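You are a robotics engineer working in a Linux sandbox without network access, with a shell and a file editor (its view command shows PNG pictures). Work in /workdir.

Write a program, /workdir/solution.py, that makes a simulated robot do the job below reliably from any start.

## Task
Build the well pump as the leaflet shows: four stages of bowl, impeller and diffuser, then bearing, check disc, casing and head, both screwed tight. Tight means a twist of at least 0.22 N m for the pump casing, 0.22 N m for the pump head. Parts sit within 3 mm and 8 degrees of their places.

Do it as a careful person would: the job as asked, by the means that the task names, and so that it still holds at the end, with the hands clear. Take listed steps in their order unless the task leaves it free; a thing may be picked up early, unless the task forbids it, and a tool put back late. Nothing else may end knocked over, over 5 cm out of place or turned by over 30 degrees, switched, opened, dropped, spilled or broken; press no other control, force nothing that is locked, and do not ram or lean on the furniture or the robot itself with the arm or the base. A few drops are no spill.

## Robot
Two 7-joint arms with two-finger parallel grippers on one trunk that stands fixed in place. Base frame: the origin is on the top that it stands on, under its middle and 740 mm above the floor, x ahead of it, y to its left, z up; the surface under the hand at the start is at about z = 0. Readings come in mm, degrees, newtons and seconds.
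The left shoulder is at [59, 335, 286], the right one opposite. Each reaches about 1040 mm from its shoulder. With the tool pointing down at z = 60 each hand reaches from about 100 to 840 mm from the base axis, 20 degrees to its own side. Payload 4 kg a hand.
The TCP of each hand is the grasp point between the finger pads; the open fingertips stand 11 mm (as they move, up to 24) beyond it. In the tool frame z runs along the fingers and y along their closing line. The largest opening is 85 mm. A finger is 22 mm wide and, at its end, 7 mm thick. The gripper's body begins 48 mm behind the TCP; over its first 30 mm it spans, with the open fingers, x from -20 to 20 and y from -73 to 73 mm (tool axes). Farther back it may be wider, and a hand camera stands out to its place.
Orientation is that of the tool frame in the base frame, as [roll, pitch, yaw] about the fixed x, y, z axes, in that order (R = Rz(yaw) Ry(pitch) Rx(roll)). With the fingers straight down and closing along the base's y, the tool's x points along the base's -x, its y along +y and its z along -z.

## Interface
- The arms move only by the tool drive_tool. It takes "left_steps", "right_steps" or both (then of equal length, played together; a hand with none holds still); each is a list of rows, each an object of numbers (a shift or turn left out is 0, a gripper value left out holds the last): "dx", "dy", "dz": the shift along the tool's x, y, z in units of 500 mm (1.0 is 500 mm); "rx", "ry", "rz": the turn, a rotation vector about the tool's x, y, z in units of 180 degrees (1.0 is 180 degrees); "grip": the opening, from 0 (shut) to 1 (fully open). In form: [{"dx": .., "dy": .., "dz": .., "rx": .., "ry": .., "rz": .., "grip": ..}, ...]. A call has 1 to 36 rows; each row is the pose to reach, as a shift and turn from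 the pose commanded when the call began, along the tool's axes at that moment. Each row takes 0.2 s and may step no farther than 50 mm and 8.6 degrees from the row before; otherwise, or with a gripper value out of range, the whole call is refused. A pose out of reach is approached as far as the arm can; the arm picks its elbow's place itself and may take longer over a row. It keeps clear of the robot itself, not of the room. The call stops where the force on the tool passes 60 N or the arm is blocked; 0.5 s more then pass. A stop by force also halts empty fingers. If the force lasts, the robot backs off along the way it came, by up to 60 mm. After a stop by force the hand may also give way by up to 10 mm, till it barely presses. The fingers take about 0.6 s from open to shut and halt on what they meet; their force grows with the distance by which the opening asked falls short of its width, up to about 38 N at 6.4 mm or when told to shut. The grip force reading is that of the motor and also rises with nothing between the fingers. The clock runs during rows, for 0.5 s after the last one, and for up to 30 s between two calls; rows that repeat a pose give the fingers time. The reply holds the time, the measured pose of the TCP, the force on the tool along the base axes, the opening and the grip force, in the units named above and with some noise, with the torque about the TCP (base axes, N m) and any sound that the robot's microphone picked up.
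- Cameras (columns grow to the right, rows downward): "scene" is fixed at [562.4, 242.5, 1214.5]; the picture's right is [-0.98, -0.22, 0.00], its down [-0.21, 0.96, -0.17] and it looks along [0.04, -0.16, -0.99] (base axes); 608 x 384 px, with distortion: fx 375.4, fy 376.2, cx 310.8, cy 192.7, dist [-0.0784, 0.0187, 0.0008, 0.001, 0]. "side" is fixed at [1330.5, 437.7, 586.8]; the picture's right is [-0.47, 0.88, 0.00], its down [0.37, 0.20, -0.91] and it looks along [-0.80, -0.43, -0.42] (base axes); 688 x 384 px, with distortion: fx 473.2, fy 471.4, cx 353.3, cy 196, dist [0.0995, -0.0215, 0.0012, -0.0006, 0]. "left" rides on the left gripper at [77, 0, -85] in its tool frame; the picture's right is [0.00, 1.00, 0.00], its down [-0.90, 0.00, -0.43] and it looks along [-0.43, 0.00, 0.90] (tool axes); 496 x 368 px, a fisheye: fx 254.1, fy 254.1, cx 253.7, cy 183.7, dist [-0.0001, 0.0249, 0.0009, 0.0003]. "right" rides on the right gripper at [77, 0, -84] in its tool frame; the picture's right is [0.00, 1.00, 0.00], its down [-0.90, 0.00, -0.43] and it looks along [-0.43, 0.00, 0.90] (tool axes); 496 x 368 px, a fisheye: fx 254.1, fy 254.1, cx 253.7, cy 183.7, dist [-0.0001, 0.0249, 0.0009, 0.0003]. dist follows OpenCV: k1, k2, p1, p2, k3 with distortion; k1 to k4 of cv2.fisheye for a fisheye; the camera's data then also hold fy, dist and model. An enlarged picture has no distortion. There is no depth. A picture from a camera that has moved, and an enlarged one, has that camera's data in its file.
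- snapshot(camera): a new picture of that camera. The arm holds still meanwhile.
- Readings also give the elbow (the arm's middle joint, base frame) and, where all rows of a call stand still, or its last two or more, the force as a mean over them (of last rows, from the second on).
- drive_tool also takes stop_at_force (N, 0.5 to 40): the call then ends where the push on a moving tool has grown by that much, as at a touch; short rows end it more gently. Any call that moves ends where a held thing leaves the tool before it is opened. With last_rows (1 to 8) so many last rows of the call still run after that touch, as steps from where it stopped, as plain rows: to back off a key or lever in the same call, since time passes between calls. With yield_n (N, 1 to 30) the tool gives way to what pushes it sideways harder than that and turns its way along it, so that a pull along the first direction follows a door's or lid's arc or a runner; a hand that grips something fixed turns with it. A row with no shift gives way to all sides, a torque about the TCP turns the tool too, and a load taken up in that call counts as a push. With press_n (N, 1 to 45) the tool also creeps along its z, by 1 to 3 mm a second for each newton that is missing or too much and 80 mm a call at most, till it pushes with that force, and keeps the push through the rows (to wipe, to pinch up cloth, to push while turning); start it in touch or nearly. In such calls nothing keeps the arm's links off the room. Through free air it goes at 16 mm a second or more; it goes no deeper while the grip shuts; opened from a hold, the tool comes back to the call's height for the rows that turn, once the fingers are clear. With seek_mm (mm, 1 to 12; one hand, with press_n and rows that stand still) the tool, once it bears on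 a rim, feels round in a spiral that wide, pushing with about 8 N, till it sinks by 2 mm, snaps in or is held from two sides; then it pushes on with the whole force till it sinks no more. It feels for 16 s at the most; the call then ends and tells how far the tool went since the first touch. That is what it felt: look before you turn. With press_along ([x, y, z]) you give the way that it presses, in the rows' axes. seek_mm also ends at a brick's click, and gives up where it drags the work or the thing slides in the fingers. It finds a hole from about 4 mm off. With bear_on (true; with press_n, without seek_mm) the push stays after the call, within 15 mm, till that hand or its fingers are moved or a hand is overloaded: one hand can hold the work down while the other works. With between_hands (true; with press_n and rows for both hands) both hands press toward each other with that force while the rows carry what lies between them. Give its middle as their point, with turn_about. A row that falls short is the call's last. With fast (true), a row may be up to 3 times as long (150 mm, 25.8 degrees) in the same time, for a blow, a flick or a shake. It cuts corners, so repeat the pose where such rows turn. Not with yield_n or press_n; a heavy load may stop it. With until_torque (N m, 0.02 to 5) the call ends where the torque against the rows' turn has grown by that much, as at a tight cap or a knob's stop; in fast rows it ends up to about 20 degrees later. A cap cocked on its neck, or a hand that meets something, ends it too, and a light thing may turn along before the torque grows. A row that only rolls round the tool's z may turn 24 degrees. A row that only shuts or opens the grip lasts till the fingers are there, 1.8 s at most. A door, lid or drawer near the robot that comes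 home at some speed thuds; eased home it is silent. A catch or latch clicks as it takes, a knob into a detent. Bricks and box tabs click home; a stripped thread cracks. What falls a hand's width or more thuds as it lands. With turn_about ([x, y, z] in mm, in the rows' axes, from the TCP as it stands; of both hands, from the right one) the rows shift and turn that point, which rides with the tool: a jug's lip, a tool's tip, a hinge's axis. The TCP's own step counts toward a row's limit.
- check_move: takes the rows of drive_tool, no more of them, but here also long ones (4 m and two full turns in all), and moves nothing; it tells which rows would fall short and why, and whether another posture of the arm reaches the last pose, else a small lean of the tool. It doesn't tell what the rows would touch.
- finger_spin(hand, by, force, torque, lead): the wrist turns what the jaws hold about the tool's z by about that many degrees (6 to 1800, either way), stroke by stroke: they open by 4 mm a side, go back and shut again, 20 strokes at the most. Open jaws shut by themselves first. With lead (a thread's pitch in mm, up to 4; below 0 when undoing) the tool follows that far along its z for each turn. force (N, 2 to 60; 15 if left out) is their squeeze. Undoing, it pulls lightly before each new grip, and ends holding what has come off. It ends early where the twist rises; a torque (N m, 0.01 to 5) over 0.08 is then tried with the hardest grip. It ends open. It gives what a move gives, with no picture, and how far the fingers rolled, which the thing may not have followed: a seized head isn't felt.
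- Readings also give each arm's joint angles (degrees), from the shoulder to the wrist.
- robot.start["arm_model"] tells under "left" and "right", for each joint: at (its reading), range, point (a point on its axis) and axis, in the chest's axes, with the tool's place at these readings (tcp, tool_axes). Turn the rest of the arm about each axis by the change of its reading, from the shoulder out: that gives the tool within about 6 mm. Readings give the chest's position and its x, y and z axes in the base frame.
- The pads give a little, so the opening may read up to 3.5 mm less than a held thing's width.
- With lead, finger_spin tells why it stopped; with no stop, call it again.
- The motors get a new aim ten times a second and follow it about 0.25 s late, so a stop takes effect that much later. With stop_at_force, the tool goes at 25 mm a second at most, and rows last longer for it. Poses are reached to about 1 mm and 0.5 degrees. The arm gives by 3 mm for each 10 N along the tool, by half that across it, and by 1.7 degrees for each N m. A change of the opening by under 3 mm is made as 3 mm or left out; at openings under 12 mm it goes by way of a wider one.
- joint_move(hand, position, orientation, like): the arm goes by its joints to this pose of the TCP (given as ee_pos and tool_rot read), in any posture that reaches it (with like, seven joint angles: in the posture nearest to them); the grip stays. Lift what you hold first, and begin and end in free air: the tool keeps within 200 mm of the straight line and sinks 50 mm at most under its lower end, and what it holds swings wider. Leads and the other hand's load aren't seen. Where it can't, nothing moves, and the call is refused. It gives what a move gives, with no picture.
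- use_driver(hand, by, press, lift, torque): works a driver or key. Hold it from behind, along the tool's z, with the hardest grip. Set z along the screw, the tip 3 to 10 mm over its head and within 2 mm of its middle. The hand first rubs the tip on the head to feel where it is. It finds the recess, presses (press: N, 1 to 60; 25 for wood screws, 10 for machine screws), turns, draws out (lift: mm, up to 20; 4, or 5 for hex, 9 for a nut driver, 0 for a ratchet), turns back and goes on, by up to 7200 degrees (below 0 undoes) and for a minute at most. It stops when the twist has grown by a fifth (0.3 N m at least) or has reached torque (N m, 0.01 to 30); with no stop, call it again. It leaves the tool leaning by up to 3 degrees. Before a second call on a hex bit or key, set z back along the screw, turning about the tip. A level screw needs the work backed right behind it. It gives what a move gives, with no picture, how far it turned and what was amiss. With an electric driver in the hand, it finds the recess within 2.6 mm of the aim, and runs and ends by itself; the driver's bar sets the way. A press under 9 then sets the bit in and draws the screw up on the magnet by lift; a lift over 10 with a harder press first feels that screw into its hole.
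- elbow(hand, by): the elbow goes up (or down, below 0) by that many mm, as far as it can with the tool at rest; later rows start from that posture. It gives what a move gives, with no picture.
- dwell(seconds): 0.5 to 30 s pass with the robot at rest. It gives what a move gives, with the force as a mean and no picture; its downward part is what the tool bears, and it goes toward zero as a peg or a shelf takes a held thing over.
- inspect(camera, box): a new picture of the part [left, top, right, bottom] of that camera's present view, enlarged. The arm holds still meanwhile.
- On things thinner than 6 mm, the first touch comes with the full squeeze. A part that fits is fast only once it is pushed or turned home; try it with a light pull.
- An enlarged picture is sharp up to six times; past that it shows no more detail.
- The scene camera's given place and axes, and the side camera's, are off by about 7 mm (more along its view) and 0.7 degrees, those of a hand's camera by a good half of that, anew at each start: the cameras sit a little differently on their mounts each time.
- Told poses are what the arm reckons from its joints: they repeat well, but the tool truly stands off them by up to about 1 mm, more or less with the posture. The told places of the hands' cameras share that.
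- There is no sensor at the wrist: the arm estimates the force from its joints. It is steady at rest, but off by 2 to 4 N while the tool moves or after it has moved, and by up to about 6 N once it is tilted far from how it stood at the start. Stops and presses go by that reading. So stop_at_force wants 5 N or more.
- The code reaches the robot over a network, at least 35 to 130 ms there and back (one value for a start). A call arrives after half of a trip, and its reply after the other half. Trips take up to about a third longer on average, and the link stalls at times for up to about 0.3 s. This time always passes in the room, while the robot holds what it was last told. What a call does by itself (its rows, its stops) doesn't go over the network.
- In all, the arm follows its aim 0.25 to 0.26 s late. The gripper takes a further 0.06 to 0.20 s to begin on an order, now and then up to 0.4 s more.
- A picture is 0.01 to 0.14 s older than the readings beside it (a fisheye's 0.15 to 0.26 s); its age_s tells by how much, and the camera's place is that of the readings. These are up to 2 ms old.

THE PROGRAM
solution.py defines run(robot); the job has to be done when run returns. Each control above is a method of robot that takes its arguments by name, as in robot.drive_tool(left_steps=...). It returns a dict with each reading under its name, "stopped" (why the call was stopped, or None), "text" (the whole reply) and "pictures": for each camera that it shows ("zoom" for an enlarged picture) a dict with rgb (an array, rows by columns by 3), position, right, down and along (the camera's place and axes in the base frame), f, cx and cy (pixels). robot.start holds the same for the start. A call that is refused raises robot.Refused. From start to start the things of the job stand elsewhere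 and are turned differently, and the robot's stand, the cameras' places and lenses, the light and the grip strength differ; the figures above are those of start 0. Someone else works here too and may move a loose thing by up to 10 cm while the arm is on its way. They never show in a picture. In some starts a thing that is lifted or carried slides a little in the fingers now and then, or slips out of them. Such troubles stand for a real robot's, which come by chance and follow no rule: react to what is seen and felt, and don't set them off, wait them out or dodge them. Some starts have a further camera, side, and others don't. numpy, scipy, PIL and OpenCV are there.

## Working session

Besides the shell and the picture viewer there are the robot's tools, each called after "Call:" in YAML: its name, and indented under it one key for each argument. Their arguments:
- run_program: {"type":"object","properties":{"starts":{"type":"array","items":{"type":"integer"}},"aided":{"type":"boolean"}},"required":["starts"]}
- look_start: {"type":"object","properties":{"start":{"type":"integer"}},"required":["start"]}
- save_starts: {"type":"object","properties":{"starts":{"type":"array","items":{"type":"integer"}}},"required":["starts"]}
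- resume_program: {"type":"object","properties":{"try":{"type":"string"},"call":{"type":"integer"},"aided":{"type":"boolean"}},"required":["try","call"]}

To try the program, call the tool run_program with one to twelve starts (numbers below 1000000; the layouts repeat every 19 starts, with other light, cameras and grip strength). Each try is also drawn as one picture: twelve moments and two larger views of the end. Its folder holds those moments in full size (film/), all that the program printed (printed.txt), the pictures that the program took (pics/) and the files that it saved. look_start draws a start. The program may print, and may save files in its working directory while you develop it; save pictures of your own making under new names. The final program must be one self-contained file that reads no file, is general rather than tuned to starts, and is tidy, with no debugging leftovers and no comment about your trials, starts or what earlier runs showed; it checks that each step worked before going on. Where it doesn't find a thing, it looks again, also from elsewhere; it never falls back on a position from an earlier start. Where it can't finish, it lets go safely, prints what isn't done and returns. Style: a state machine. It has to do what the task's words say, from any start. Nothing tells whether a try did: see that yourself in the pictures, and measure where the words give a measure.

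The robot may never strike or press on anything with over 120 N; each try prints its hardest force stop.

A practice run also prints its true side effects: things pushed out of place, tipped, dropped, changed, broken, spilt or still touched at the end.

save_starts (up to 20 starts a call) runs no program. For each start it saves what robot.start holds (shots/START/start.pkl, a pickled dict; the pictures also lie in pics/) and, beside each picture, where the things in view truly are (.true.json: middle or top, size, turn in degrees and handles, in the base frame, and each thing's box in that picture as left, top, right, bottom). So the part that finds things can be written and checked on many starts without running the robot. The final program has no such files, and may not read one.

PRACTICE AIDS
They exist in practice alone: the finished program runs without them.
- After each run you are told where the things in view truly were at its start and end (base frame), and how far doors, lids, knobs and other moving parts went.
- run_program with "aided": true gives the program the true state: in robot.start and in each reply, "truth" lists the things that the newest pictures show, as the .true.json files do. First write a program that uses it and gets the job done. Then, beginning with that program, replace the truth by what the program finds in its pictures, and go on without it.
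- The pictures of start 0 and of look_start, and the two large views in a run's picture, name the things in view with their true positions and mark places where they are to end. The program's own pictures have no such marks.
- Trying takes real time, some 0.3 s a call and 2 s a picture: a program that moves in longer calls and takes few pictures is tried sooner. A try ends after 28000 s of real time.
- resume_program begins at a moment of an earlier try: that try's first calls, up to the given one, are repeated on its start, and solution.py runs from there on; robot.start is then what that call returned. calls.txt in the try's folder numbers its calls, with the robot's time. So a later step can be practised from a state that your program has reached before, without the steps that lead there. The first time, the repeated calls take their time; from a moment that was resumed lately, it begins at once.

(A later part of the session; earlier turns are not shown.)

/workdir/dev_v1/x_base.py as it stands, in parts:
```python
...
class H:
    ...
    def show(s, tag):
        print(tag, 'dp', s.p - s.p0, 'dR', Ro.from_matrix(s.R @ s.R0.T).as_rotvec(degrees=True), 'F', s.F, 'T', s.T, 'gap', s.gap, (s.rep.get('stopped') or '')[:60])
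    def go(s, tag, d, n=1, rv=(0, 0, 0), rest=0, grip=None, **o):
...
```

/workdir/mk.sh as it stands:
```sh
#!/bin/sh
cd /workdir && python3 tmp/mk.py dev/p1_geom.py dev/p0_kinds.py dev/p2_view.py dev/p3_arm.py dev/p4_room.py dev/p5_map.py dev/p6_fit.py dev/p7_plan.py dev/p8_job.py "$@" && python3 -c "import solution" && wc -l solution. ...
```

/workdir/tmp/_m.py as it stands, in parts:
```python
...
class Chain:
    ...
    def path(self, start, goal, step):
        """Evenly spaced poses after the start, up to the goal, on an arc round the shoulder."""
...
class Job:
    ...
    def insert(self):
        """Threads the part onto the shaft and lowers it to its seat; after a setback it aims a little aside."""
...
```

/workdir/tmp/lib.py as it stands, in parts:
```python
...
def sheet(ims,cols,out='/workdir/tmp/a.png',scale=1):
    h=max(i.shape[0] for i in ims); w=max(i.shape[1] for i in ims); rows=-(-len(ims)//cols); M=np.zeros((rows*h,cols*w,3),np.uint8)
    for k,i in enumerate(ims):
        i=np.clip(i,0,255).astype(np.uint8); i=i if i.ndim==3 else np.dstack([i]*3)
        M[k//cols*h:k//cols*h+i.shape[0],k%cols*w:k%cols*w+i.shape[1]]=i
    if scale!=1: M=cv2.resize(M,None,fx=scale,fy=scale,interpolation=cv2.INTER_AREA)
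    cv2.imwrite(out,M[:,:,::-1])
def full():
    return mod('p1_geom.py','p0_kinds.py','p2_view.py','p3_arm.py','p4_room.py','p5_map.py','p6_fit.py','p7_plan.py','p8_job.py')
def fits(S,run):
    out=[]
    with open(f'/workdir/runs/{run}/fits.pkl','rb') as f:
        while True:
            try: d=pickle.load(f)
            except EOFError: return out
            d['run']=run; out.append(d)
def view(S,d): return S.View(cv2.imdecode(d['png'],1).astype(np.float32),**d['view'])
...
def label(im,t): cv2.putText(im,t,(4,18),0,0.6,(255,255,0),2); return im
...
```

```bash
cd /workdir; ./mk.sh dev/dbg.py; ls runs | tail -12; for s in 14 0 16 12 17 15; do echo == $s; ./lg 031_start$s 150 | grep -A200 -m1 "choose 14" | grep -E "casing|feel|!!" | grep -vE "choose|pick|approach|grasp|recover|survey|posture" | head -24; done
```

```text
1732 solution.py
027_start12
027_start16
027_start9
028_start16
029_start16
030_start16
031_start0
031_start12
031_start14
031_start15
031_start16
031_start17
== 14
[656 796s] !! ValueError('The truth value of an array with more than one element is ambiguous. Use a.any() or a.all()') [340.3 -69.4 287.2] 24.3 [ -43
[673 814s] !! ValueError('The truth value of an array with more than one element is ambiguous. Use a.any() or a.all()') [ 531.2 -316.2 207.4] 84.8 [ -
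[694 841s] carry 14 casing r [ 577.6 -306.5 298.4] az 149 lean -30 gap 55.7
[696 845s] fit gauge casing [345.9 -67.7 228.4] d [-1.3 -0.1 0.8] t [ 0. -0. -0.] share 0.77 [([345.0, -67.0, 297.0], -58.0, 180)]
[696 845s] insert 14 casing r [347.5 -70.2 298.1] az 123 lean 60 gap 55.7
[701 854s] feel -140.0 12 False F [ 3.1 1.3 -4.8] part [ 0.2 0.2 67.3]
[702 859s] feel -16.3 10 True F [ 3.7 1. -4.8] part [ 0.8 0.1 54.8]
[702 859s] check 14 casing r [347.1 -68.2 124.5] az 123 lean 60 gap 55.7
[704 860s] fit measure casing [345.4 -65.3 54.4] d [-0. -0.4 -0.5] t [-0. -0. -0.] share 0.81 []
[706 868s] feel 140.2 40 False F [ 4.2 1.4 -7.6] part [ -0.2 -0.7 195.5]
[707 869s] put_down 14 casing r [345.8 -68.6 298. ] az 123 lean 60 gap 55.7
[709 881s] feel -50.0 10 False F [ 1.2 -1.3 1. ] part [ 151.4 -124.7 40.4]
[710 884s] feel -18.0 7 True F [ 2.7 -0.3 -4.8] part [ 150.6 -124.6 29.7]
[712 887s] !! ValueError('The truth value of an array with more than one element is ambiguous. Use a.any() or a.all()') [ 505.6 -259.9 297.6] 68.0 [ -
[735 916s] carry 14 casing r [ 506.5 -224.8 299.3] az 99 lean -30 gap 54.7
[737 920s] fit gauge casing [345.3 -66.2 229.5] d [-0.4 0.2 0.8] t [ 0. -0. 0.] share 0.76 [([345.0, -65.0, 298.0], -46.0, 0)]
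[737 920s] insert 14 casing r [347.6 -69.4 299.2] az 123 lean 60 gap 54.7
[741 924s] feel -139.7 12 True F [ 2.9 1.7 -5.8] part [ 0. 0.5 181.5]
[741 924s] !! Trouble('it sticks 121 mm over its seat') [347.3 -68.1 251.3] 54.7 [ 25.2 34.3 30. 107.2 -57.6 96.3 152.9]
[743 928s] feel 13.4 40 False F [ 3.2 1.3 -8.1] part [ 0.2 0.7 194.9]
[744 929s] put_down 14 casing r [347.1 -68. 297.8] az 123 lean 60 gap 54.7
[746 937s] feel -50.0 10 False F [ 0.5 -1.9 -0.6] part [ 171.2 -259.1 38.2]
[747 940s] feel -18.0 7 True F [ 0.2 -0.5 -2. ] part [ 171.1 -258.8 28.4]
[749 943s] !! ValueError('The truth value of an array with more than one element is ambiguous. Use a.any() or a.all()') [ 505.3 -256.1 297.8] 68.5 [61
== 0
[622 761s] !! ValueError('The truth value of an array with more than one element is ambiguous. Use a.any() or a.all()') [479.8 9.2 287.7] 24.4 [ 86.4 
[638 777s] !! ValueError('The truth value of an array with more than one element is ambiguous. Use a.any() or a.all()') [522.8 -84.4 213.2] 85.2 [ 20.
[659 806s] carry 14 casing l [ 540.7 -113.3 298.9] az -189 lean -30 gap 56.0
[661 811s] fit gauge casing [486.3 7.8 226.5] d [-1.3 1. -1.6] t [0. 0. 0.] share 0.69 [([485.0, 5.0, 296.0], 82.0, 180)]
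[661 811s] insert 14 casing l [485.6 10.9 298.6] az -97 lean 60 gap 56.0
[663 818s] feel -139.7 12 False F [ 2.7 3.9 -2.7] part [ 0.1 -0.1 68. ]
[664 823s] feel -17.0 10 True F [ 0.7 2.3 -1.6] part [ 0.3 0. 54. ]
[664 823s] check 14 casing l [485. 9.6 126.1] az -97 lean 60 gap 55.6
[666 824s] fit measure casing [486. 7. 54.] d [-0.7 0.8 -0. ] t [-0. -0. 0.] share 0.76 []
[668 832s] feel 141.1 40 False F [-0.7 -0.5 -8.8] part [ -0.1 -0.9 194.7]
[669 833s] put_down 14 casing l [484.3 9. 300. ] az -97 lean 60 gap 55.6
[671 842s] feel -50.0 10 False F [-0.5 -0.7 -3.1] part [-129.1 -32.9 37.4]
[672 845s] feel -18.0 7 True F [-0.7 -1. -2.7] part [-129.5 -33.4 28.6]
[674 848s] !! ValueError('The truth value of an array with more than one element is ambiguous. Use a.any() or a.all()') [293.4 -62.8 300.1] 68.0 [ 65.
[698 877s] carry 14 casing l [299.6 -62.5 298.9] az 31 lean -30 gap 55.2
[700 881s] fit gauge casing [485.2 7. 226.2] d [-0.3 0.9 -1.9] t [ 0. -0. 0.] share 0.76 [([486.0, 5.0, 295.0], 171.0, 0)]
[700 881s] insert 14 casing l [481.1 7.2 298.6] az -17 lean 60 gap 55.2
[703 890s] feel -140.2 12 True F [-2.2 -1.2 -3.3] part [ 0.8 0.7 74.1]
[703 890s] !! Trouble('it sticks 13 mm over its seat') [481.5 7.3 146.5] 55.2 [ 22.4 51.3 -47.6 134.5 131.8 81.4 -149.3]
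[705 898s] feel 120.9 40 False F [-1. 1. -9.] part [ 0.7 0.6 196. ]
[706 899s] put_down 14 casing l [481.2 7.4 300.7] az -17 lean 60 gap 55.2
[708 909s] feel -50.0 10 False F [ 0.7 0.6 -4.2] part [ 16.7 131.9 38.2]
[709 912s] feel -18.0 7 True F [ 1.8 2.3 -1.8] part [ 17.2 131.2 28. ]
[711 915s] !! ValueError('The truth value of an array with more than one element is ambiguous. Use a.any() or a.all()') [522.2 207.7 301.1] 68.8 [-36.
== 16
[641 768s] !! ValueError('The truth value of an array with more than one element is ambiguous. Use a.any() or a.all()') [479.7 10.3 288.8] 23.7 [ 30.2
[660 785s] !! ValueError('The truth value of an array with more than one element is ambiguous. Use a.any() or a.all()') [240.1 -73.8 213.2] 85.3 [ 44.
[681 814s] carry 14 casing l [284.5 -94.2 299.5] az 7 lean -30 gap 55.6
[683 817s] fit gauge casing [485.4 6.3 226.4] d [-0.1 0.5 -1.1] t [-0. -0. 0.] share 0.71 [([487.0, 6.0, 295.0], -177.0, 0)]
[683 817s] insert 14 casing l [481.6 5.7 298. ] az 3 lean 60 gap 55.6
[688 823s] feel -139.9 12 True F [ 2.4 0.9 -7.9] part [ 0.7 -0.8 177.9]
[688 823s] !! Trouble('it sticks 117 mm over its seat') [481.6 4.7 249.5] 55.6 [ 68.8 26.8 4.6 117.9 87.4 51.5 -138. ]
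[690 827s] feel 17.1 40 False F [ 1.5 1. -5.5] part [ 0.2 -1. 195.4]
[691 828s] put_down 14 casing l [481. 4.9 300.6] az 3 lean 60 gap 55.6
[693 836s] feel -50.0 10 False F [-0.6 2.9 -4.9] part [-246.9 -104.3 39.6]
[694 839s] feel -18.0 7 True F [-0.5 0.6 -2.8] part [-246.9 -104.9 28.5]
[696 842s] !! ValueError('The truth value of an array with more than one element is ambiguous. Use a.any() or a.all()') [300.2 -61. 300.2] 68.5 [ 27.2
[720 871s] carry 14 casing l [301.5 -64.7 299.6] az 32 lean -30 gap 55.2
[722 875s] fit gauge casing [485.3 6.5 227. ] d [ 0.4 0.4 -1.6] t [ 0. 0. -0.] share 0.74 [([486.0, 5.0, 295.0], 171.0, 1)]
[722 875s] insert 14 casing l [481. 7.1 299.1] az -17 lean 60 gap 55.2
[727 885s] feel -140.2 12 False F [ 1.6 2.5 -6.6] part [ 0.5 0. 66.2]
[728 888s] feel -15.2 10 True F [ 1.3 0.3 -6.3] part [ 0.1 -0.8 61.3]
[728 888s] check 14 casing l [479.9 6.6 133.4] az -17 lean 60 gap 54.7
[730 889s] fit measure casing [484.1 5.9 60.6] d [-0.9 -0.7 -1. ] t [ 0. -0. 0.] share 0.79 [([485.0, 5.0, 129.0], 173.0, 0)]
[731 891s] tighten 15 casing l [479.5 6.7 325.2] az -17 lean 60 gap 68.7
[737 990s] fit measure casing [484.3 6. 54.9] d [ 0.8 -0.1 -1.6] t [-0. 0. -0.] share 0.84 [([485.0, 5.0, 123.0], 176.0, 0)]
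[738 992s] !! ValueError('The truth value of an array with more than one element is ambiguous. Use a.any() or a.all()') [484. 5.8 290.2] 85.3 [ 16.3 3
[771 1037s] feel -13.2 12 False F [-2.2 -0.4 -1.9] part [ 0.8 -0.3 194. ]
[772 1040s] feel -15.0 10 True F [-0.9 0.7 -0.9] part [ 0.2 0.6 190.5]
== 12
[647 841s] !! ValueError('The truth value of an array with more than one element is ambiguous. Use a.any() or a.all()') [341.5 30. 287.5] 24.3 [ 47.2 
[673 872s] carry 14 casing l [451.2 36.6 299. ] az -103 lean -30 gap 55.7
[675 875s] fit gauge casing [343.8 36.8 228. ] d [ 0.5 -1.1 -0.5] t [ 0. -0. -0.] share 0.81 [([345.0, 36.0, 297.0], 54.0, 180)]
[675 875s] insert 14 casing l [347.6 40.3 299. ] az -126 lean 60 gap 55.7
[680 885s] feel -140.5 12 False F [-1. -0.2 -3. ] part [ 0.2 0.2 66.1]
[681 889s] feel -15.1 10 False F [-0.8 0.6 3.2] part [ 0.1 -0.1 54.2]
[681 889s] check 14 casing l [348.2 39.1 125.2] az -126 lean 60 gap 55.7
[683 891s] fit measure casing [344.5 36.5 54.4] d [-0.9 -0.3 0.1] t [-0. -0. 0.] share 0.76 [([345.0, 35.0, 123.0], 54.0, 180)]
[685 899s] feel 140.8 40 False F [-1.7 0.9 -4.1] part [ -0.2 0.5 192.6]
[686 900s] put_down 14 casing l [347.7 38.7 300. ] az -126 lean 60 gap 55.7
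[688 909s] feel -50.0 10 False F [-0.5 1.9 -5.1] part [150.3 218.2 39. ]
[689 913s] feel -18.0 7 True F [-0.3 0.8 -5.3] part [150.5 218.3 28.2]
[691 916s] !! ValueError('The truth value of an array with more than one element is ambiguous. Use a.any() or a.all()') [472.6 186.2 299.3] 67.8 [54.7
[715 947s] carry 14 casing l [470.2 192.6 299.2] az 71 lean -30 gap 55.0
[717 953s] fit gauge casing [343. 37.4 225.9] d [-1.2 -1.2 -1.8] t [ 0. -0. 0.] share 0.77 [([344.0, 36.0, 295.0], 66.0, 0)]
[717 953s] insert 14 casing l [345. 39.9 298.2] az -106 lean 60 gap 55.0
[720 961s] feel -140.0 12 False F [-2.4 3.1 -2.4] part [ 0.3 -0.5 67.9]
[721 964s] feel -16.9 10 True F [-1.4 1.7 -3.6] part [-0.6 0. 60.4]
[721 964s] check 14 casing l [345.6 38.6 132.7] az -106 lean 60 gap 55.0
[723 966s] fit measure casing [344.1 36.4 61. ] d [-0.7 -0.3 0.6] t [ 0. -0. 0.] share 0.63 [([345.0, 35.0, 129.0], 66.0, 0)]
[724 968s] tighten 15 casing l [346.4 37.7 325.9] az -106 lean 60 gap 68.5
[733 1070s] fit measure casing [343. 35.8 55. ] d [ 1.1 -0.5 -1.5] t [0. 0. 0.] share 0.76 [([345.0, 35.0, 123.0], 71.0, 0)]
[734 1072s] !! ValueError('The truth value of an array with more than one element is ambiguous. Use a.any() or a.all()') [346. 37.1 289.9] 85.1 [ 4.8 
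[767 1112s] feel -12.6 12 False F [ 0.7 -0.9 -6.2] part [ 0.2 0.2 195. ]
== 17
[702 927s] !! ValueError('The truth value of an array with more than one element is ambiguous. Use a.any() or a.all()') [481.5 7.7 287.8] 24.4 [ 85.5 
[715 936s] look_closer 14 casing l [294.8 328.4 358.6] az -0 lean 25 gap 32.4
[721 949s] !! ValueError('The truth value of an array with more than one element is ambiguous. Use a.any() or a.all()') [ 207. -183.6 215.5] 84.8 [ 52
[742 978s] carry 14 casing r [ 189.2 -190.1 299. ] az 90 lean -30 gap 55.2
[744 981s] fit gauge casing [484.4 5.8 229.6] d [1.7 0.4 1.4] t [-0. 0. 0.] share 0.74 [([485.0, 5.0, 298.0], -92.0, 0)]
[744 981s] insert 14 casing r [485.9 -0.4 298.6] az 98 lean 60 gap 55.2
[748 990s] feel -140.0 12 False F [ 0.9 1.9 -1.7] part [-0.1 -1. 66.9]
[749 993s] feel -15.9 10 True F [-0.6 0.8 -0.8] part [ 0.4 -0.4 62. ]
[749 993s] check 14 casing r [485.7 -0.7 131.1] az 98 lean 60 gap 54.8
[751 995s] fit measure casing [484.3 5.1 60.9] d [-0.2 -0.3 -1.2] t [-0. -0. -0.] share 0.76 [([485.0, 5.0, 129.0], -92.0, 0)]
[752 997s] tighten 15 casing r [484.7 -1.2 322. ] az 98 lean 60 gap 68.8
[761 1099s] fit measure casing [483.9 4.2 55.2] d [ 1.1 -0.1 -1.3] t [ 0. 0. -0.] share 0.82 [([485.0, 5.0, 123.0], -91.0, 0)]
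[762 1101s] !! ValueError('The truth value of an array with more than one element is ambiguous. Use a.any() or a.all()') [484.6 4.9 290.4] 85.2 [ 53.8
[795 1146s] feel -12.3 12 False F [-0.6 -2.7 -4.6] part [ -0.5 -0.2 194.7]
[796 1149s] feel -15.7 10 True F [ 1.6 -1. -3.3] part [ -0.5 0. 190.7]
== 15
[685 871s] !! ValueError('The truth value of an array with more than one element is ambiguous. Use a.any() or a.all()') [343.2 130.2 287.8] 23.5 [ 87.
[709 901s] carry 14 casing r [326.8 -2.3 299.1] az -36 lean -30 gap 55.1
[710 903s] !! Trouble('stopped in row 5 (right hand): the held thing left the tool; the commanded pose is now the measured one') [335. 40.1 298.9] 0.0
[723 913s] look_for_lost 14 casing r [ 294.2 -328.8 358.9] az 0 lean 25 gap 27.9
[728 922s] !! ValueError('The truth value of an array with more than one element is ambiguous. Use a.any() or a.all()') [324.3 16.4 307.5] 85.3 [ 25.2
[747 941s] !! ValueError('The truth value of an array with more than one element is ambiguous. Use a.any() or a.all()') [455.1 -30.1 213.8] 85.3 [ 35.
[768 975s] carry 14 casing r [410.7 13.5 296.1] az 163 lean 0 gap 55.8
[770 979s] fit gauge casing [346.4 134.7 229.3] d [-0.3 -0.5 0.6] t [ 0. 0. -0.] share 0.72 [([344.0, 135.0, 298.0], -42.0, 1)]
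[770 979s] insert 14 casing r [348.1 130.4 296.7] az 119 lean 90 gap 55.8
[775 989s] feel -140.2 12 False F [-1.8 -0.6 -2.9] part [ 0.3 -0.6 66.5]
[776 992s] feel -15.5 10 True F [-1.2 0.3 -3.3] part [ 0.4 -1.3 60. ]
[776 992s] check 14 casing r [348.4 130.5 127.4] az 119 lean 90 gap 55.8
[778 993s] fit measure casing [346.9 134.8 60.6] d [-1.6 -0.1 0.6] t [ 0. -0. -0.] share 0.69 [([345.0, 135.0, 129.0], -42.0, 0)]
[779 995s] tighten 15 casing r [347. 131.3 320.5] az 119 lean 90 gap 68.0
[788 1099s] fit measure casing [347.5 135.7 55.9] d [ 1.1 0.9 -0.6] t [-0. -0. 0.] share 0.80 [([345.0, 135.0, 123.0], -40.0, 0)]
[789 1100s] !! ValueError('The truth value of an array with more than one element is ambiguous. Use a.any() or a.all()') [346.2 134.6 290.3] 85.3 [ 71
[822 1139s] feel -12.3 12 False F [-1.7 0.3 -4.2] part [ -0.1 0.3 194.8]
[823 1141s] feel -15.8 10 True F [-1.8 2.6 -3.2] part [ -0. 0.6 191.8]
```

```bash
cd /workdir; cat > tmp/y1.py <<'E'
import sys; sys.path.insert(0,'/workdir/tmp')
from lib import *
S=full(); ims=[]
for r in (14,0,16,12):
    F=[d for d in fits(S,f'031_start{r}') if d.get('kind')=='casing' and d['tag']=='posture'][:2]
    for d in F:
        v=view(S,d); t=[t for t in d['truth'] if 'casing' in t['name']]
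        ims.append(label(cv2.resize(v.rgb.astype(np.uint8),(400,400)),f"{r} {t[0]['yaw'] if t else ''} {t[0]['tilt'] if t else ''}"))
sheet(ims,4)
E
python3 tmp/y1.py
```

```text
(no output)
```

View /workdir/tmp/a.png

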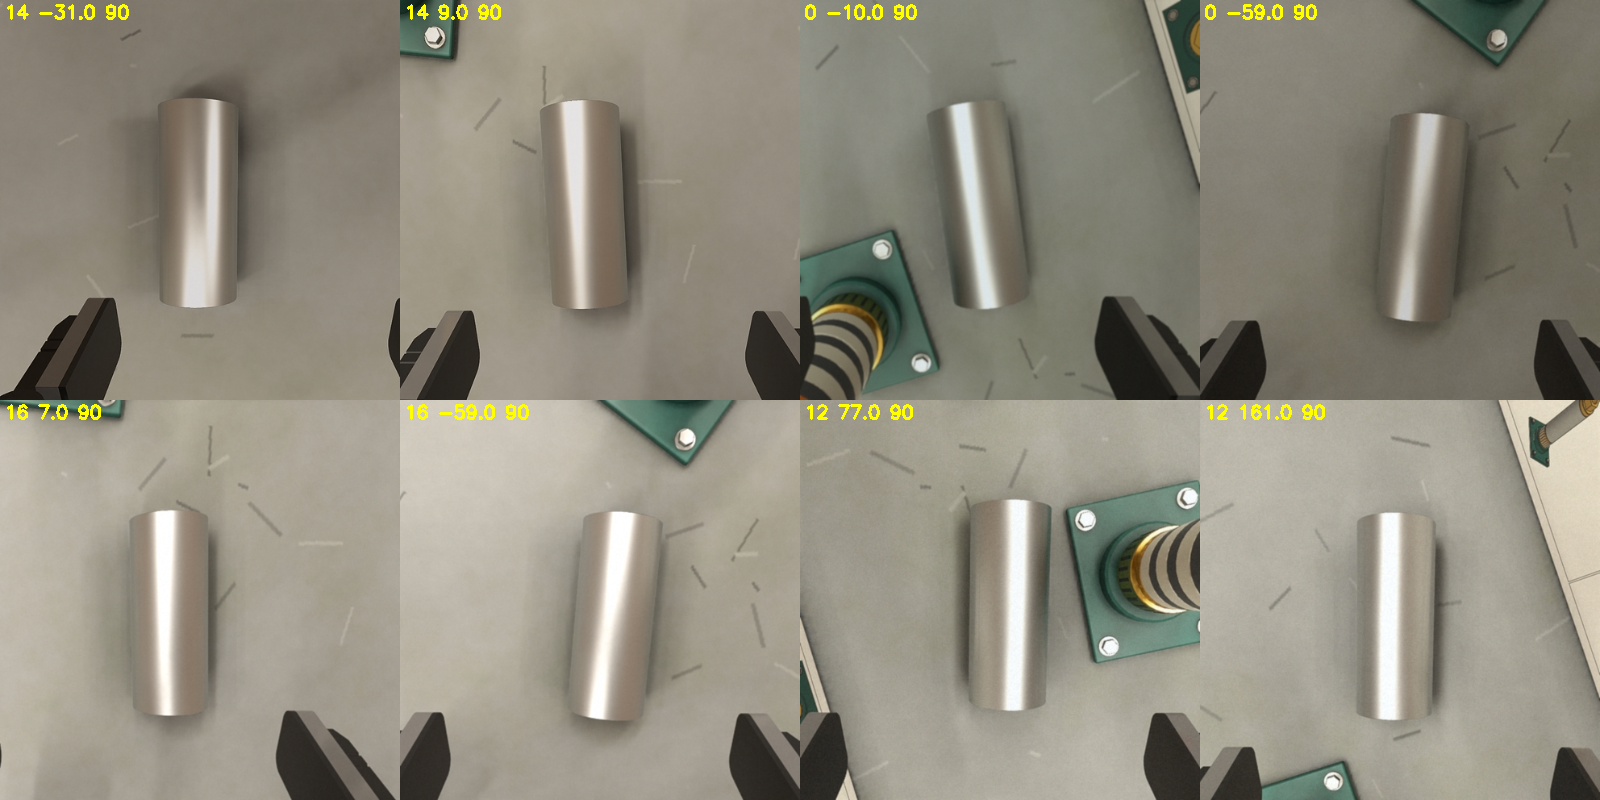

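```bash
cd /workdir; sed -n 696,722p runs/031_start14/calls.txt | cut -c1-200; cat tmp/w16.py; python3 tmp/w16.py 031_start14 disc 690 | head -20; python3 tmp/w16.py 031_start14 bearing 690 | head
```

```text
696 845.0 s inspect
697 846.1 s drive_tool
698 846.9 s drive_tool
699 847.6 s drive_tool
700 848.4 s drive_tool
701 854.5 s drive_tool
702 858.8 s drive_tool
703 859.9 s drive_tool
704 860.0 s inspect
705 861.5 s drive_tool
706 867.9 s drive_tool
707 868.9 s drive_tool
708 878.1 s drive_tool
709 880.7 s drive_tool
710 884.1 s drive_tool
711 885.0 s drive_tool
712 887.0 s drive_tool
713 889.6 s dwell
714 890.7 s drive_tool
715 891.7 s drive_tool
716 895.7 s joint_move
717 895.8 s snapshot
718 895.9 s inspect
719 896.2 s inspect
720 896.5 s inspect
721 896.8 s inspect
722 897.0 s inspect
import sys; sys.path.insert(0,'tmp')
from lib import *
S=full(); last=None
for d in fits(S,sys.argv[1]):
    t=[(u['centre'],u['tilt']) for u in d['truth'] or [] if sys.argv[2] in u['name']]
    if t and t!=last and d['call']>int(sys.argv[3]): print(d['call'],d['tag'],t); last=t
696 gauge [([346.0, -65.0, 187.0], 0)]
718 notice [([363.0, -80.0, 186.0], 108)]
755 notice [([791.0, -271.0, 11.0], 114)]
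696 gauge [([345.0, -65.0, 171.0], 0)]
795 notice [([345.0, -64.0, 171.0], 0)]
```

```bash
cd /workdir; cat > /tmp/x1.py <<'E'
def tt(robot, cam):
    T = robot.snapshot(camera=cam).get('truth') or []
    print('   ', [(t['name'][-7:], t['centre'], t['tilt']) for t in T if t['centre'][2] > 100 and ('disc' in t['name'] or 'bearing' in t['name'] or 'casing' in t['name'])])
def run(robot):
    h = H(robot, 'right'); h.show('start'); tt(robot, 'right')
    h.go('grip', np.zeros(3), grip=0); tt(robot, 'right')
    for i in range(14):
        h.go('up', np.array([0, 0, 10.]), n=2, stop_at_force=40); tt(robot, 'right')
E
cat dev/x_base.py /tmp/x1.py > solution.py
```

```text
(no output)
```

Call:
resume_program:
  try: "031_start14"
  call: 704
  aided: true

```text
start 14: the program ran to its end; ended at 876 s after 31 calls; force stops 0; side effects: wp casing is still touched; picture: runs/032_start14/film.png
truly, at the start (base frame, mm): pump bowl middle [458.0, -75.0, 7.0], turned -30.0 degrees; pump impeller middle [272.0, -149.0, 12.0], turned -95.0 degrees; pump diffuser middle [174.0, 180.0, 7.0], turned 150.0 degrees; pump bowl middle [471.0, 212.0, 7.0], turned 65.0 degrees; pump impeller middle [183.0, -110.0, 12.0], turned -55.0 degrees; pump diffuser middle [495.0, 323.0, 7.0], turned -18.0 degrees; pump bowl middle [644.0, -82.0, 7.0], turned 65.0 degrees; pump impeller middle [346.0, -210.0, 12.0], turned -131.0 degrees; pump diffuser middle [494.0, 32.0, 7.0], turned 155.0 degrees; pump bowl middle [336.0, 292.0, 7.0], turned 180.0 degrees; pump impeller middle [522.0, -197.0, 12.0], turned 158.0 degrees; pump diffuser middle [385.0, 95.0, 7.0], turned 67.0 degrees; top bearing middle [371.0, -309.0, 9.0], turned -145.0 degrees; check disc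 middle [232.0, 39.0, 13.0], turned 101.0 degrees; pump casing middle [581.0, -306.0, 28.0], turned -31.0 degrees; pump head middle [194.0, -383.0, 20.0], turned 26.0 degrees
truly, at the end (base frame, mm): pump bowl middle [345.0, -65.0, 70.0], turned -38.0 degrees; pump impeller middle [345.0, -65.0, 128.0], turned -90.0 degrees; pump diffuser middle [346.0, -64.0, 131.0], turned 141.0 degrees; pump bowl middle [346.0, -65.0, 95.0], turned 57.0 degrees; pump impeller middle [345.0, -65.0, 78.0], turned -30.0 degrees; pump diffuser middle [346.0, -65.0, 156.0], turned -139.0 degrees; pump bowl middle [346.0, -64.0, 120.0], turned 6.0 degrees; pump impeller middle [345.0, -65.0, 103.0], turned -90.0 degrees; pump diffuser middle [345.0, -65.0, 81.0], turned 136.0 degrees; pump bowl middle [346.0, -65.0, 144.0], turned 66.0 degrees; pump impeller middle [345.0, -65.0, 153.0], turned 151.0 degrees; pump diffuser middle [345.0, -65.0, 106.0], turned 73.0 degrees; top bearing middle [346.0, -65.0, 171.0], turned -86.0 degrees; check disc middle [345.0, -66.0, 187.0], turned 114.0 degrees; pump casing middle [346.0, -65.0, 234.0], turned -61.0 degrees; pump head middle [194.0, -383.0, 20.0], turned 26.0 degrees
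48] gap 55.7 
    [('bearing', [345.0, -65.0, 171.0], 0), ('ck disc', [345.0, -66.0, 187.0], 0), (' casing', [345.0, -65.0, 123.0], 180)]
up dp [-0.1  0.  40.4] dR [-0.03  0.04  0.09] F [ 3.7  1.  -6.7] T [0.25 0.53 0.41] gap 55.7 
    [('bearing', [345.0, -65.0, 171.0], 0), ('ck disc', [345.0, -66.0, 187.0], 0), (' casing', [345.0, -65.0, 133.0], 180)]
up dp [-0.3  0.6 50.1] dR [0. 0. 0.] F [ 4.3  1.  -7.8] T [0.4  0.76 0.42] gap 55.7 
    [('bearing', [345.0, -65.0, 171.0], 0), ('ck disc', [345.0, -66.0, 187.0], 0), (' casing', [345.0, -65.0, 143.0], 180)]
up dp [ 0.2  0.8 60.6] dR [-0.03  0.04  0.09] F [ 3.2  1.1 -7.3] T [0.35 0.59 0.38] gap 55.7 
    [('bearing', [346.0, -65.0, 171.0], 0), ('ck disc', [345.0, -66.0, 187.0], 0), (' casing', [346.0, -65.0, 153.0], 180)]
up dp [-0.3  0.2 70.1] dR [0. 0. 0.] F [ 3.3  0.6 -8.1] T [0.5  0.62 0.33] gap 55.7 
    [('bearing', [345.0, -65.0, 171.0], 0), ('ck disc', [345.0, -66.0, 187.0], 0), (' casing', [345.0, -65.0, 163.0], 180)]
up dp [ 0.5  0.5 81. ] dR [-0.  -0.   0.1] F [ 3.8  1.  -7.9] T [0.44 0.63 0.46] gap 55.7 
    [('bearing', [346.0, -65.0, 171.0], 0), ('ck disc', [345.0, -66.0, 187.0], 0), (' casing', [346.0, -65.0, 173.0], 180)]
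up dp [ 0.4  0.  90.3] dR [0. 0. 0.] F [ 3.5  1.4 -7.2] T [0.43 0.66 0.46] gap 55.7 
    [('bearing', [346.0, -65.0, 171.0], 0), ('ck disc', [345.0, -66.0, 187.0], 0), (' casing', [346.0, -65.0, 183.0], 180)]
up dp [  0.7   0.4 100.3] dR [-0.03  0.04  0.09] F [ 4.4  1.4 -7.7] T [0.34 0.64 0.52] gap 55.7 
    [('bearing', [346.0, -65.0, 171.0], 0), ('ck disc', [345.0, -66.0, 187.0], 0), (' casing', [346.0, -65.0, 193.0], 180)]
up dp [ -0.3   0.6 110.4] dR [-0.  -0.   0.1] F [ 3.7  1.6 -7.6] T [0.34 0.65 0.45] gap 55.7 
    [('bearing', [346.0, -65.0, 171.0], 0), ('ck disc', [345.0, -66.0, 187.0], 0), (' casing', [345.0, -65.0, 203.0], 180)]
up dp [  0.3   0.2 120. ] dR [0. 0. 0.] F [ 3.4  1.7 -7.6] T [0.41 0.62 0.47] gap 55.7 
    [('bearing', [346.0, -65.0, 171.0], 0), ('ck disc', [345.0, -66.0, 187.0], 0), (' casing', [346.0, -65.0, 213.0], 180)]
up dp [  0.6   0.7 130.3] dR [-0.03  0.04  0.09] F [ 3.7  2.  -8.4] T [0.43 0.75 0.45] gap 55.7 
    [('bearing', [346.0, -65.0, 171.0], 0), ('ck disc', [345.0, -66.0, 187.0], 0), (' casing', [346.0, -65.0, 223.0], 180)]
up dp [  1.    0.7 141. ] dR [0. 0. 0.] F [ 3.7  1.  -7.6] T [0.4  0.65 0.39] gap 55.7 
    [('bearing', [346.0, -65.0, 171.0], 0), ('ck disc', [345.0, -66.0, 187.0], 0), (' casing', [346.0, -65.0, 234.0], 180)]
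```

```bash
cd /workdir; cat runs/032_start14/printed.txt | head -14 | cut -c1-200
```

```text
start dp [0. 0. 0.] dR [0. 0. 0.] F [ 3.8  1.2 -2.2] T [0.32 0.51 0.52] gap 68.5 
    [('bearing', [345.0, -64.0, 171.0], 0), ('ck disc', [346.0, -64.0, 187.0], 0), (' casing', [345.0, -64.0, 123.0], 180)]
grip dp [0.1 0.  0. ] dR [0. 0. 0.] F [ 3.6  1.2 -2.1] T [0.35 0.6  0.51] gap 56.0 
    [('bearing', [345.0, -64.0, 171.0], 0), ('ck disc', [346.0, -64.0, 187.0], 0), (' casing', [345.0, -64.0, 123.0], 180)]
up dp [0.1 0.  9.7] dR [-0.03  0.04  0.09] F [ 3.5  1.6 -7.7] T [0.4  0.69 0.56] gap 56.0 
    [('bearing', [345.0, -64.0, 171.0], 0), ('ck disc', [346.0, -64.0, 187.0], 0), (' casing', [345.0, -64.0, 133.0], 180)]
up dp [-0.2  0.4 20.4] dR [0. 0. 0.] F [ 3.7  1.3 -7.1] T [0.33 0.59 0.4 ] gap 56.0 
    [('bearing', [345.0, -64.0, 171.0], 0), ('ck disc', [346.0, -64.0, 187.0], 0), (' casing', [345.0, -64.0, 143.0], 180)]
up dp [ 0.2  0.2 30.5] dR [0.06 0.1  0.09] F [ 3.6  2.6 -4.8] T [0.35 0.67 0.48] gap 55.7 
    [('bearing', [345.0, -65.0, 171.0], 0), ('ck disc', [345.0, -66.0, 187.0], 0), (' casing', [345.0, -65.0, 123.0], 180)]
up dp [-0.1  0.  40.4] dR [-0.03  0.04  0.09] F [ 3.7  1.  -6.7] T [0.25 0.53 0.41] gap 55.7 
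    [('bearing', [345.0, -65.0, 171.0], 0), ('ck disc', [345.0, -66.0, 187.0], 0), (' casing', [345.0, -65.0, 133.0], 180)]
up dp [-0.3  0.6 50.1] dR [0. 0. 0.] F [ 4.3  1.  -7.8] T [0.4  0.76 0.42] gap 55.7 
    [('bearing', [345.0, -65.0, 171.0], 0), ('ck disc', [345.0, -66.0, 187.0], 0), (' casing', [345.0, -65.0, 143.0], 180)]
```

```bash
cd /workdir; ./lg 031_start0 130 | grep -A300 -m1 "^\[711" | grep -E "casing|feel|!!" | grep -vE "choose|pick|approach|grasp|recover|survey|posture|ValueE" | head -12; cat > /tmp/x1.py <<'E'
def tt(robot, cam):
    T = robot.snapshot(camera=cam).get('truth') or []
    print('   ', [(t['name'][-7:], t['centre'], t['tilt']) for t in T if t['centre'][2] > 100 and ('disc' in t['name'] or 'bearing' in t['name'] or 'casing' in t['name'])])
def run(robot):
    h = H(robot, 'left'); h.show('start'); tt(robot, 'left')
    for i in range(3):
        down = (h.cR.T @ [0, 0, -1.]).tolist()
        h.go('seek', np.zeros(3), n=2, press_n=10, seek_mm=4, press_along=down); print(h.rep['time'], [l for l in h.rep['text'].split('\n') if not l.startswith(('left', 'right', 'chest', 'time', 'Pic', 'pic'))]); tt(robot, 'left')
E
cat dev/x_base.py /tmp/x1.py > solution.py
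```

```text
[748 964s] carry 14 casing l [525.8 206.3 299.1] az 74 lean -30 gap 55.2
[750 969s] fit gauge casing [484.9 8.1 226.5] d [-0.3 1.1 -1.6] t [-0. -0. -0.] share 0.63 [([485.0, 6.0, 295.0], 136.0, 0)]
[750 969s] insert 14 casing l [482. 10.9 298.6] az -57 lean 60 gap 55.2
[755 975s] feel -139.2 12 True F [-1.5 1. -5.1] part [ 0.4 -1.2 178.4]
[755 975s] !! Trouble('it sticks 117 mm over its seat') [481.9 8.5 250.5] 54.9 [-20.5 30.7 -52.8 130.7 27.6 -23.7 10.2]
[757 979s] feel 16.8 40 False F [-1.7 1.8 -7.3] part [ 0.1 -0.2 195.2]
[758 980s] put_down 14 casing l [482.4 9.8 299.9] az -57 lean 60 gap 54.9
[760 989s] feel -50.0 10 False F [-0.2 0.4 -0.1] part [-246.1 -104.4 38. ]
[761 992s] feel -18.0 7 True F [ 1.3 -1.4 -0.5] part [-246.1 -104. 28.8]
[763 996s] give_up 14 casing l [301.4 -61.2 300.8] az 31 lean -30 gap 68.4
```

Call:
resume_program:
  try: "031_start16"
  call: 688
  aided: true

```text
start 16: the program ran to its end; ended at 861 s after 7 calls; force stops 0; side effects: wp casing is still touched; picture: runs/033_start16/film.png
truly, at the start (base frame, mm): pump bowl middle [460.0, 141.0, 7.0], turned 165.0 degrees; pump impeller middle [470.0, -189.0, 12.0], turned 34.0 degrees; pump diffuser middle [716.0, 39.0, 7.0], turned 155.0 degrees; pump bowl middle [945.0, -33.0, 7.0], turned 103.0 degrees; pump impeller middle [259.0, 140.0, 12.0], turned 118.0 degrees; pump diffuser middle [811.0, 159.0, 7.0], turned 90.0 degrees; pump bowl middle [860.0, -160.0, 7.0], turned 30.0 degrees; pump impeller middle [595.0, 48.0, 12.0], turned 141.0 degrees; pump diffuser middle [720.0, -141.0, 7.0], turned 144.0 degrees; pump bowl middle [615.0, -51.0, 7.0], turned -61.0 degrees; pump impeller middle [510.0, -107.0, 12.0], turned 166.0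 degrees; pump diffuser middle [611.0, 179.0, 7.0], turned -131.0 degrees; top bearing middle [360.0, 236.0, 9.0], turned 83.0 degrees; check disc middle [405.0, -296.0, 13.0], turned 99.0 degrees; pump casing middle [281.0, -96.0, 28.0], turned 7.0 degrees; pump head middle [84.0, 192.0, 20.0], turned 13.0 degrees
truly, at the end (base frame, mm): pump bowl middle [485.0, 5.0, 70.0], turned 144.0 degrees; pump impeller middle [485.0, 5.0, 103.0], turned 60.0 degrees; pump diffuser middle [485.0, 5.0, 106.0], turned 141.0 degrees; pump bowl middle [486.0, 5.0, 144.0], turned 122.0 degrees; pump impeller middle [485.0, 5.0, 153.0], turned -180.0 degrees; pump diffuser middle [485.0, 5.0, 131.0], turned 65.0 degrees; pump bowl middle [485.0, 5.0, 120.0], turned 56.0 degrees; pump impeller middle [485.0, 5.0, 128.0], turned -179.0 degrees; pump diffuser middle [486.0, 5.0, 156.0], turned 144.0 degrees; pump bowl middle [485.0, 5.0, 95.0], turned -49.0 degrees; pump impeller middle [485.0, 5.0, 78.0], turned 180.0 degrees; pump diffuser middle [485.0, 5.0, 81.0], turned -152.0 degrees; top bearing middle [486.0, 5.0, 171.0], turned 49.0 degrees; check disc middle [485.0, 6.0, 187.0], turned 141.0 degrees; pump casing middle [485.0, 5.0, 129.0], turned 179.0 degrees; pump head middle [84.0, 192.0, 20.0], turned 13.0 degrees
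start dp [0. 0. 0.] dR [0. 0. 0.] F [ 2.4  0.9 -7.9] T [ 0.   -0.03 -0.22] gap 55.6 stopped in row 8 (left hand): the force on the tool changed 
    [('bearing', [484.0, 5.0, 171.0], 0), ('ck disc', [484.0, 6.0, 187.0], 0), (' casing', [487.0, 4.0, 247.0], 1)]
seek dp [ -0.3   0.3 -80. ] dR [0. 0. 0.] F [-0.3  1.2 -5.8] T [-0.02  0.08  0.07] gap 55.6 
835.3 []
    [('bearing', [486.0, 5.0, 171.0], 0), ('ck disc', [485.0, 6.0, 187.0], 0), (' casing', [487.0, 5.0, 167.0], 1)]
seek dp [  -1.4    0.8 -118.1] dR [-0.24 -0.31 -2.83] F [-2.4  2.3  2.4] T [ 0.11  0.07 -0.11] gap 55.6 
854.7 ['the left tool went since the first touch: [0.2, 0.3, -0.3]']
    [('bearing', [486.0, 5.0, 171.0], 0), ('ck disc', [485.0, 6.0, 187.0], 0), (' casing', [485.0, 5.0, 129.0], 0)]
seek dp [  -1.5    0.9 -118.2] dR [-0.19 -0.6  -4.05] F [ 2.2  1.4 -5.1] T [-0.15  0.14 -0.25] gap 55.6 stopped in row 2 (left hand): it sank and bears again, or is
860.6 ['the left tool went since the first touch: [-0.1, 0.1, 0.0]', 'stopped in row 2 (left hand): it sank and bears again, or is held from two sides; the commanded pose is now the measured one']
    [('bearing', [486.0, 5.0, 171.0], 0), ('ck disc', [485.0, 6.0, 187.0], 0), (' casing', [485.0, 5.0, 129.0], 0)]
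```

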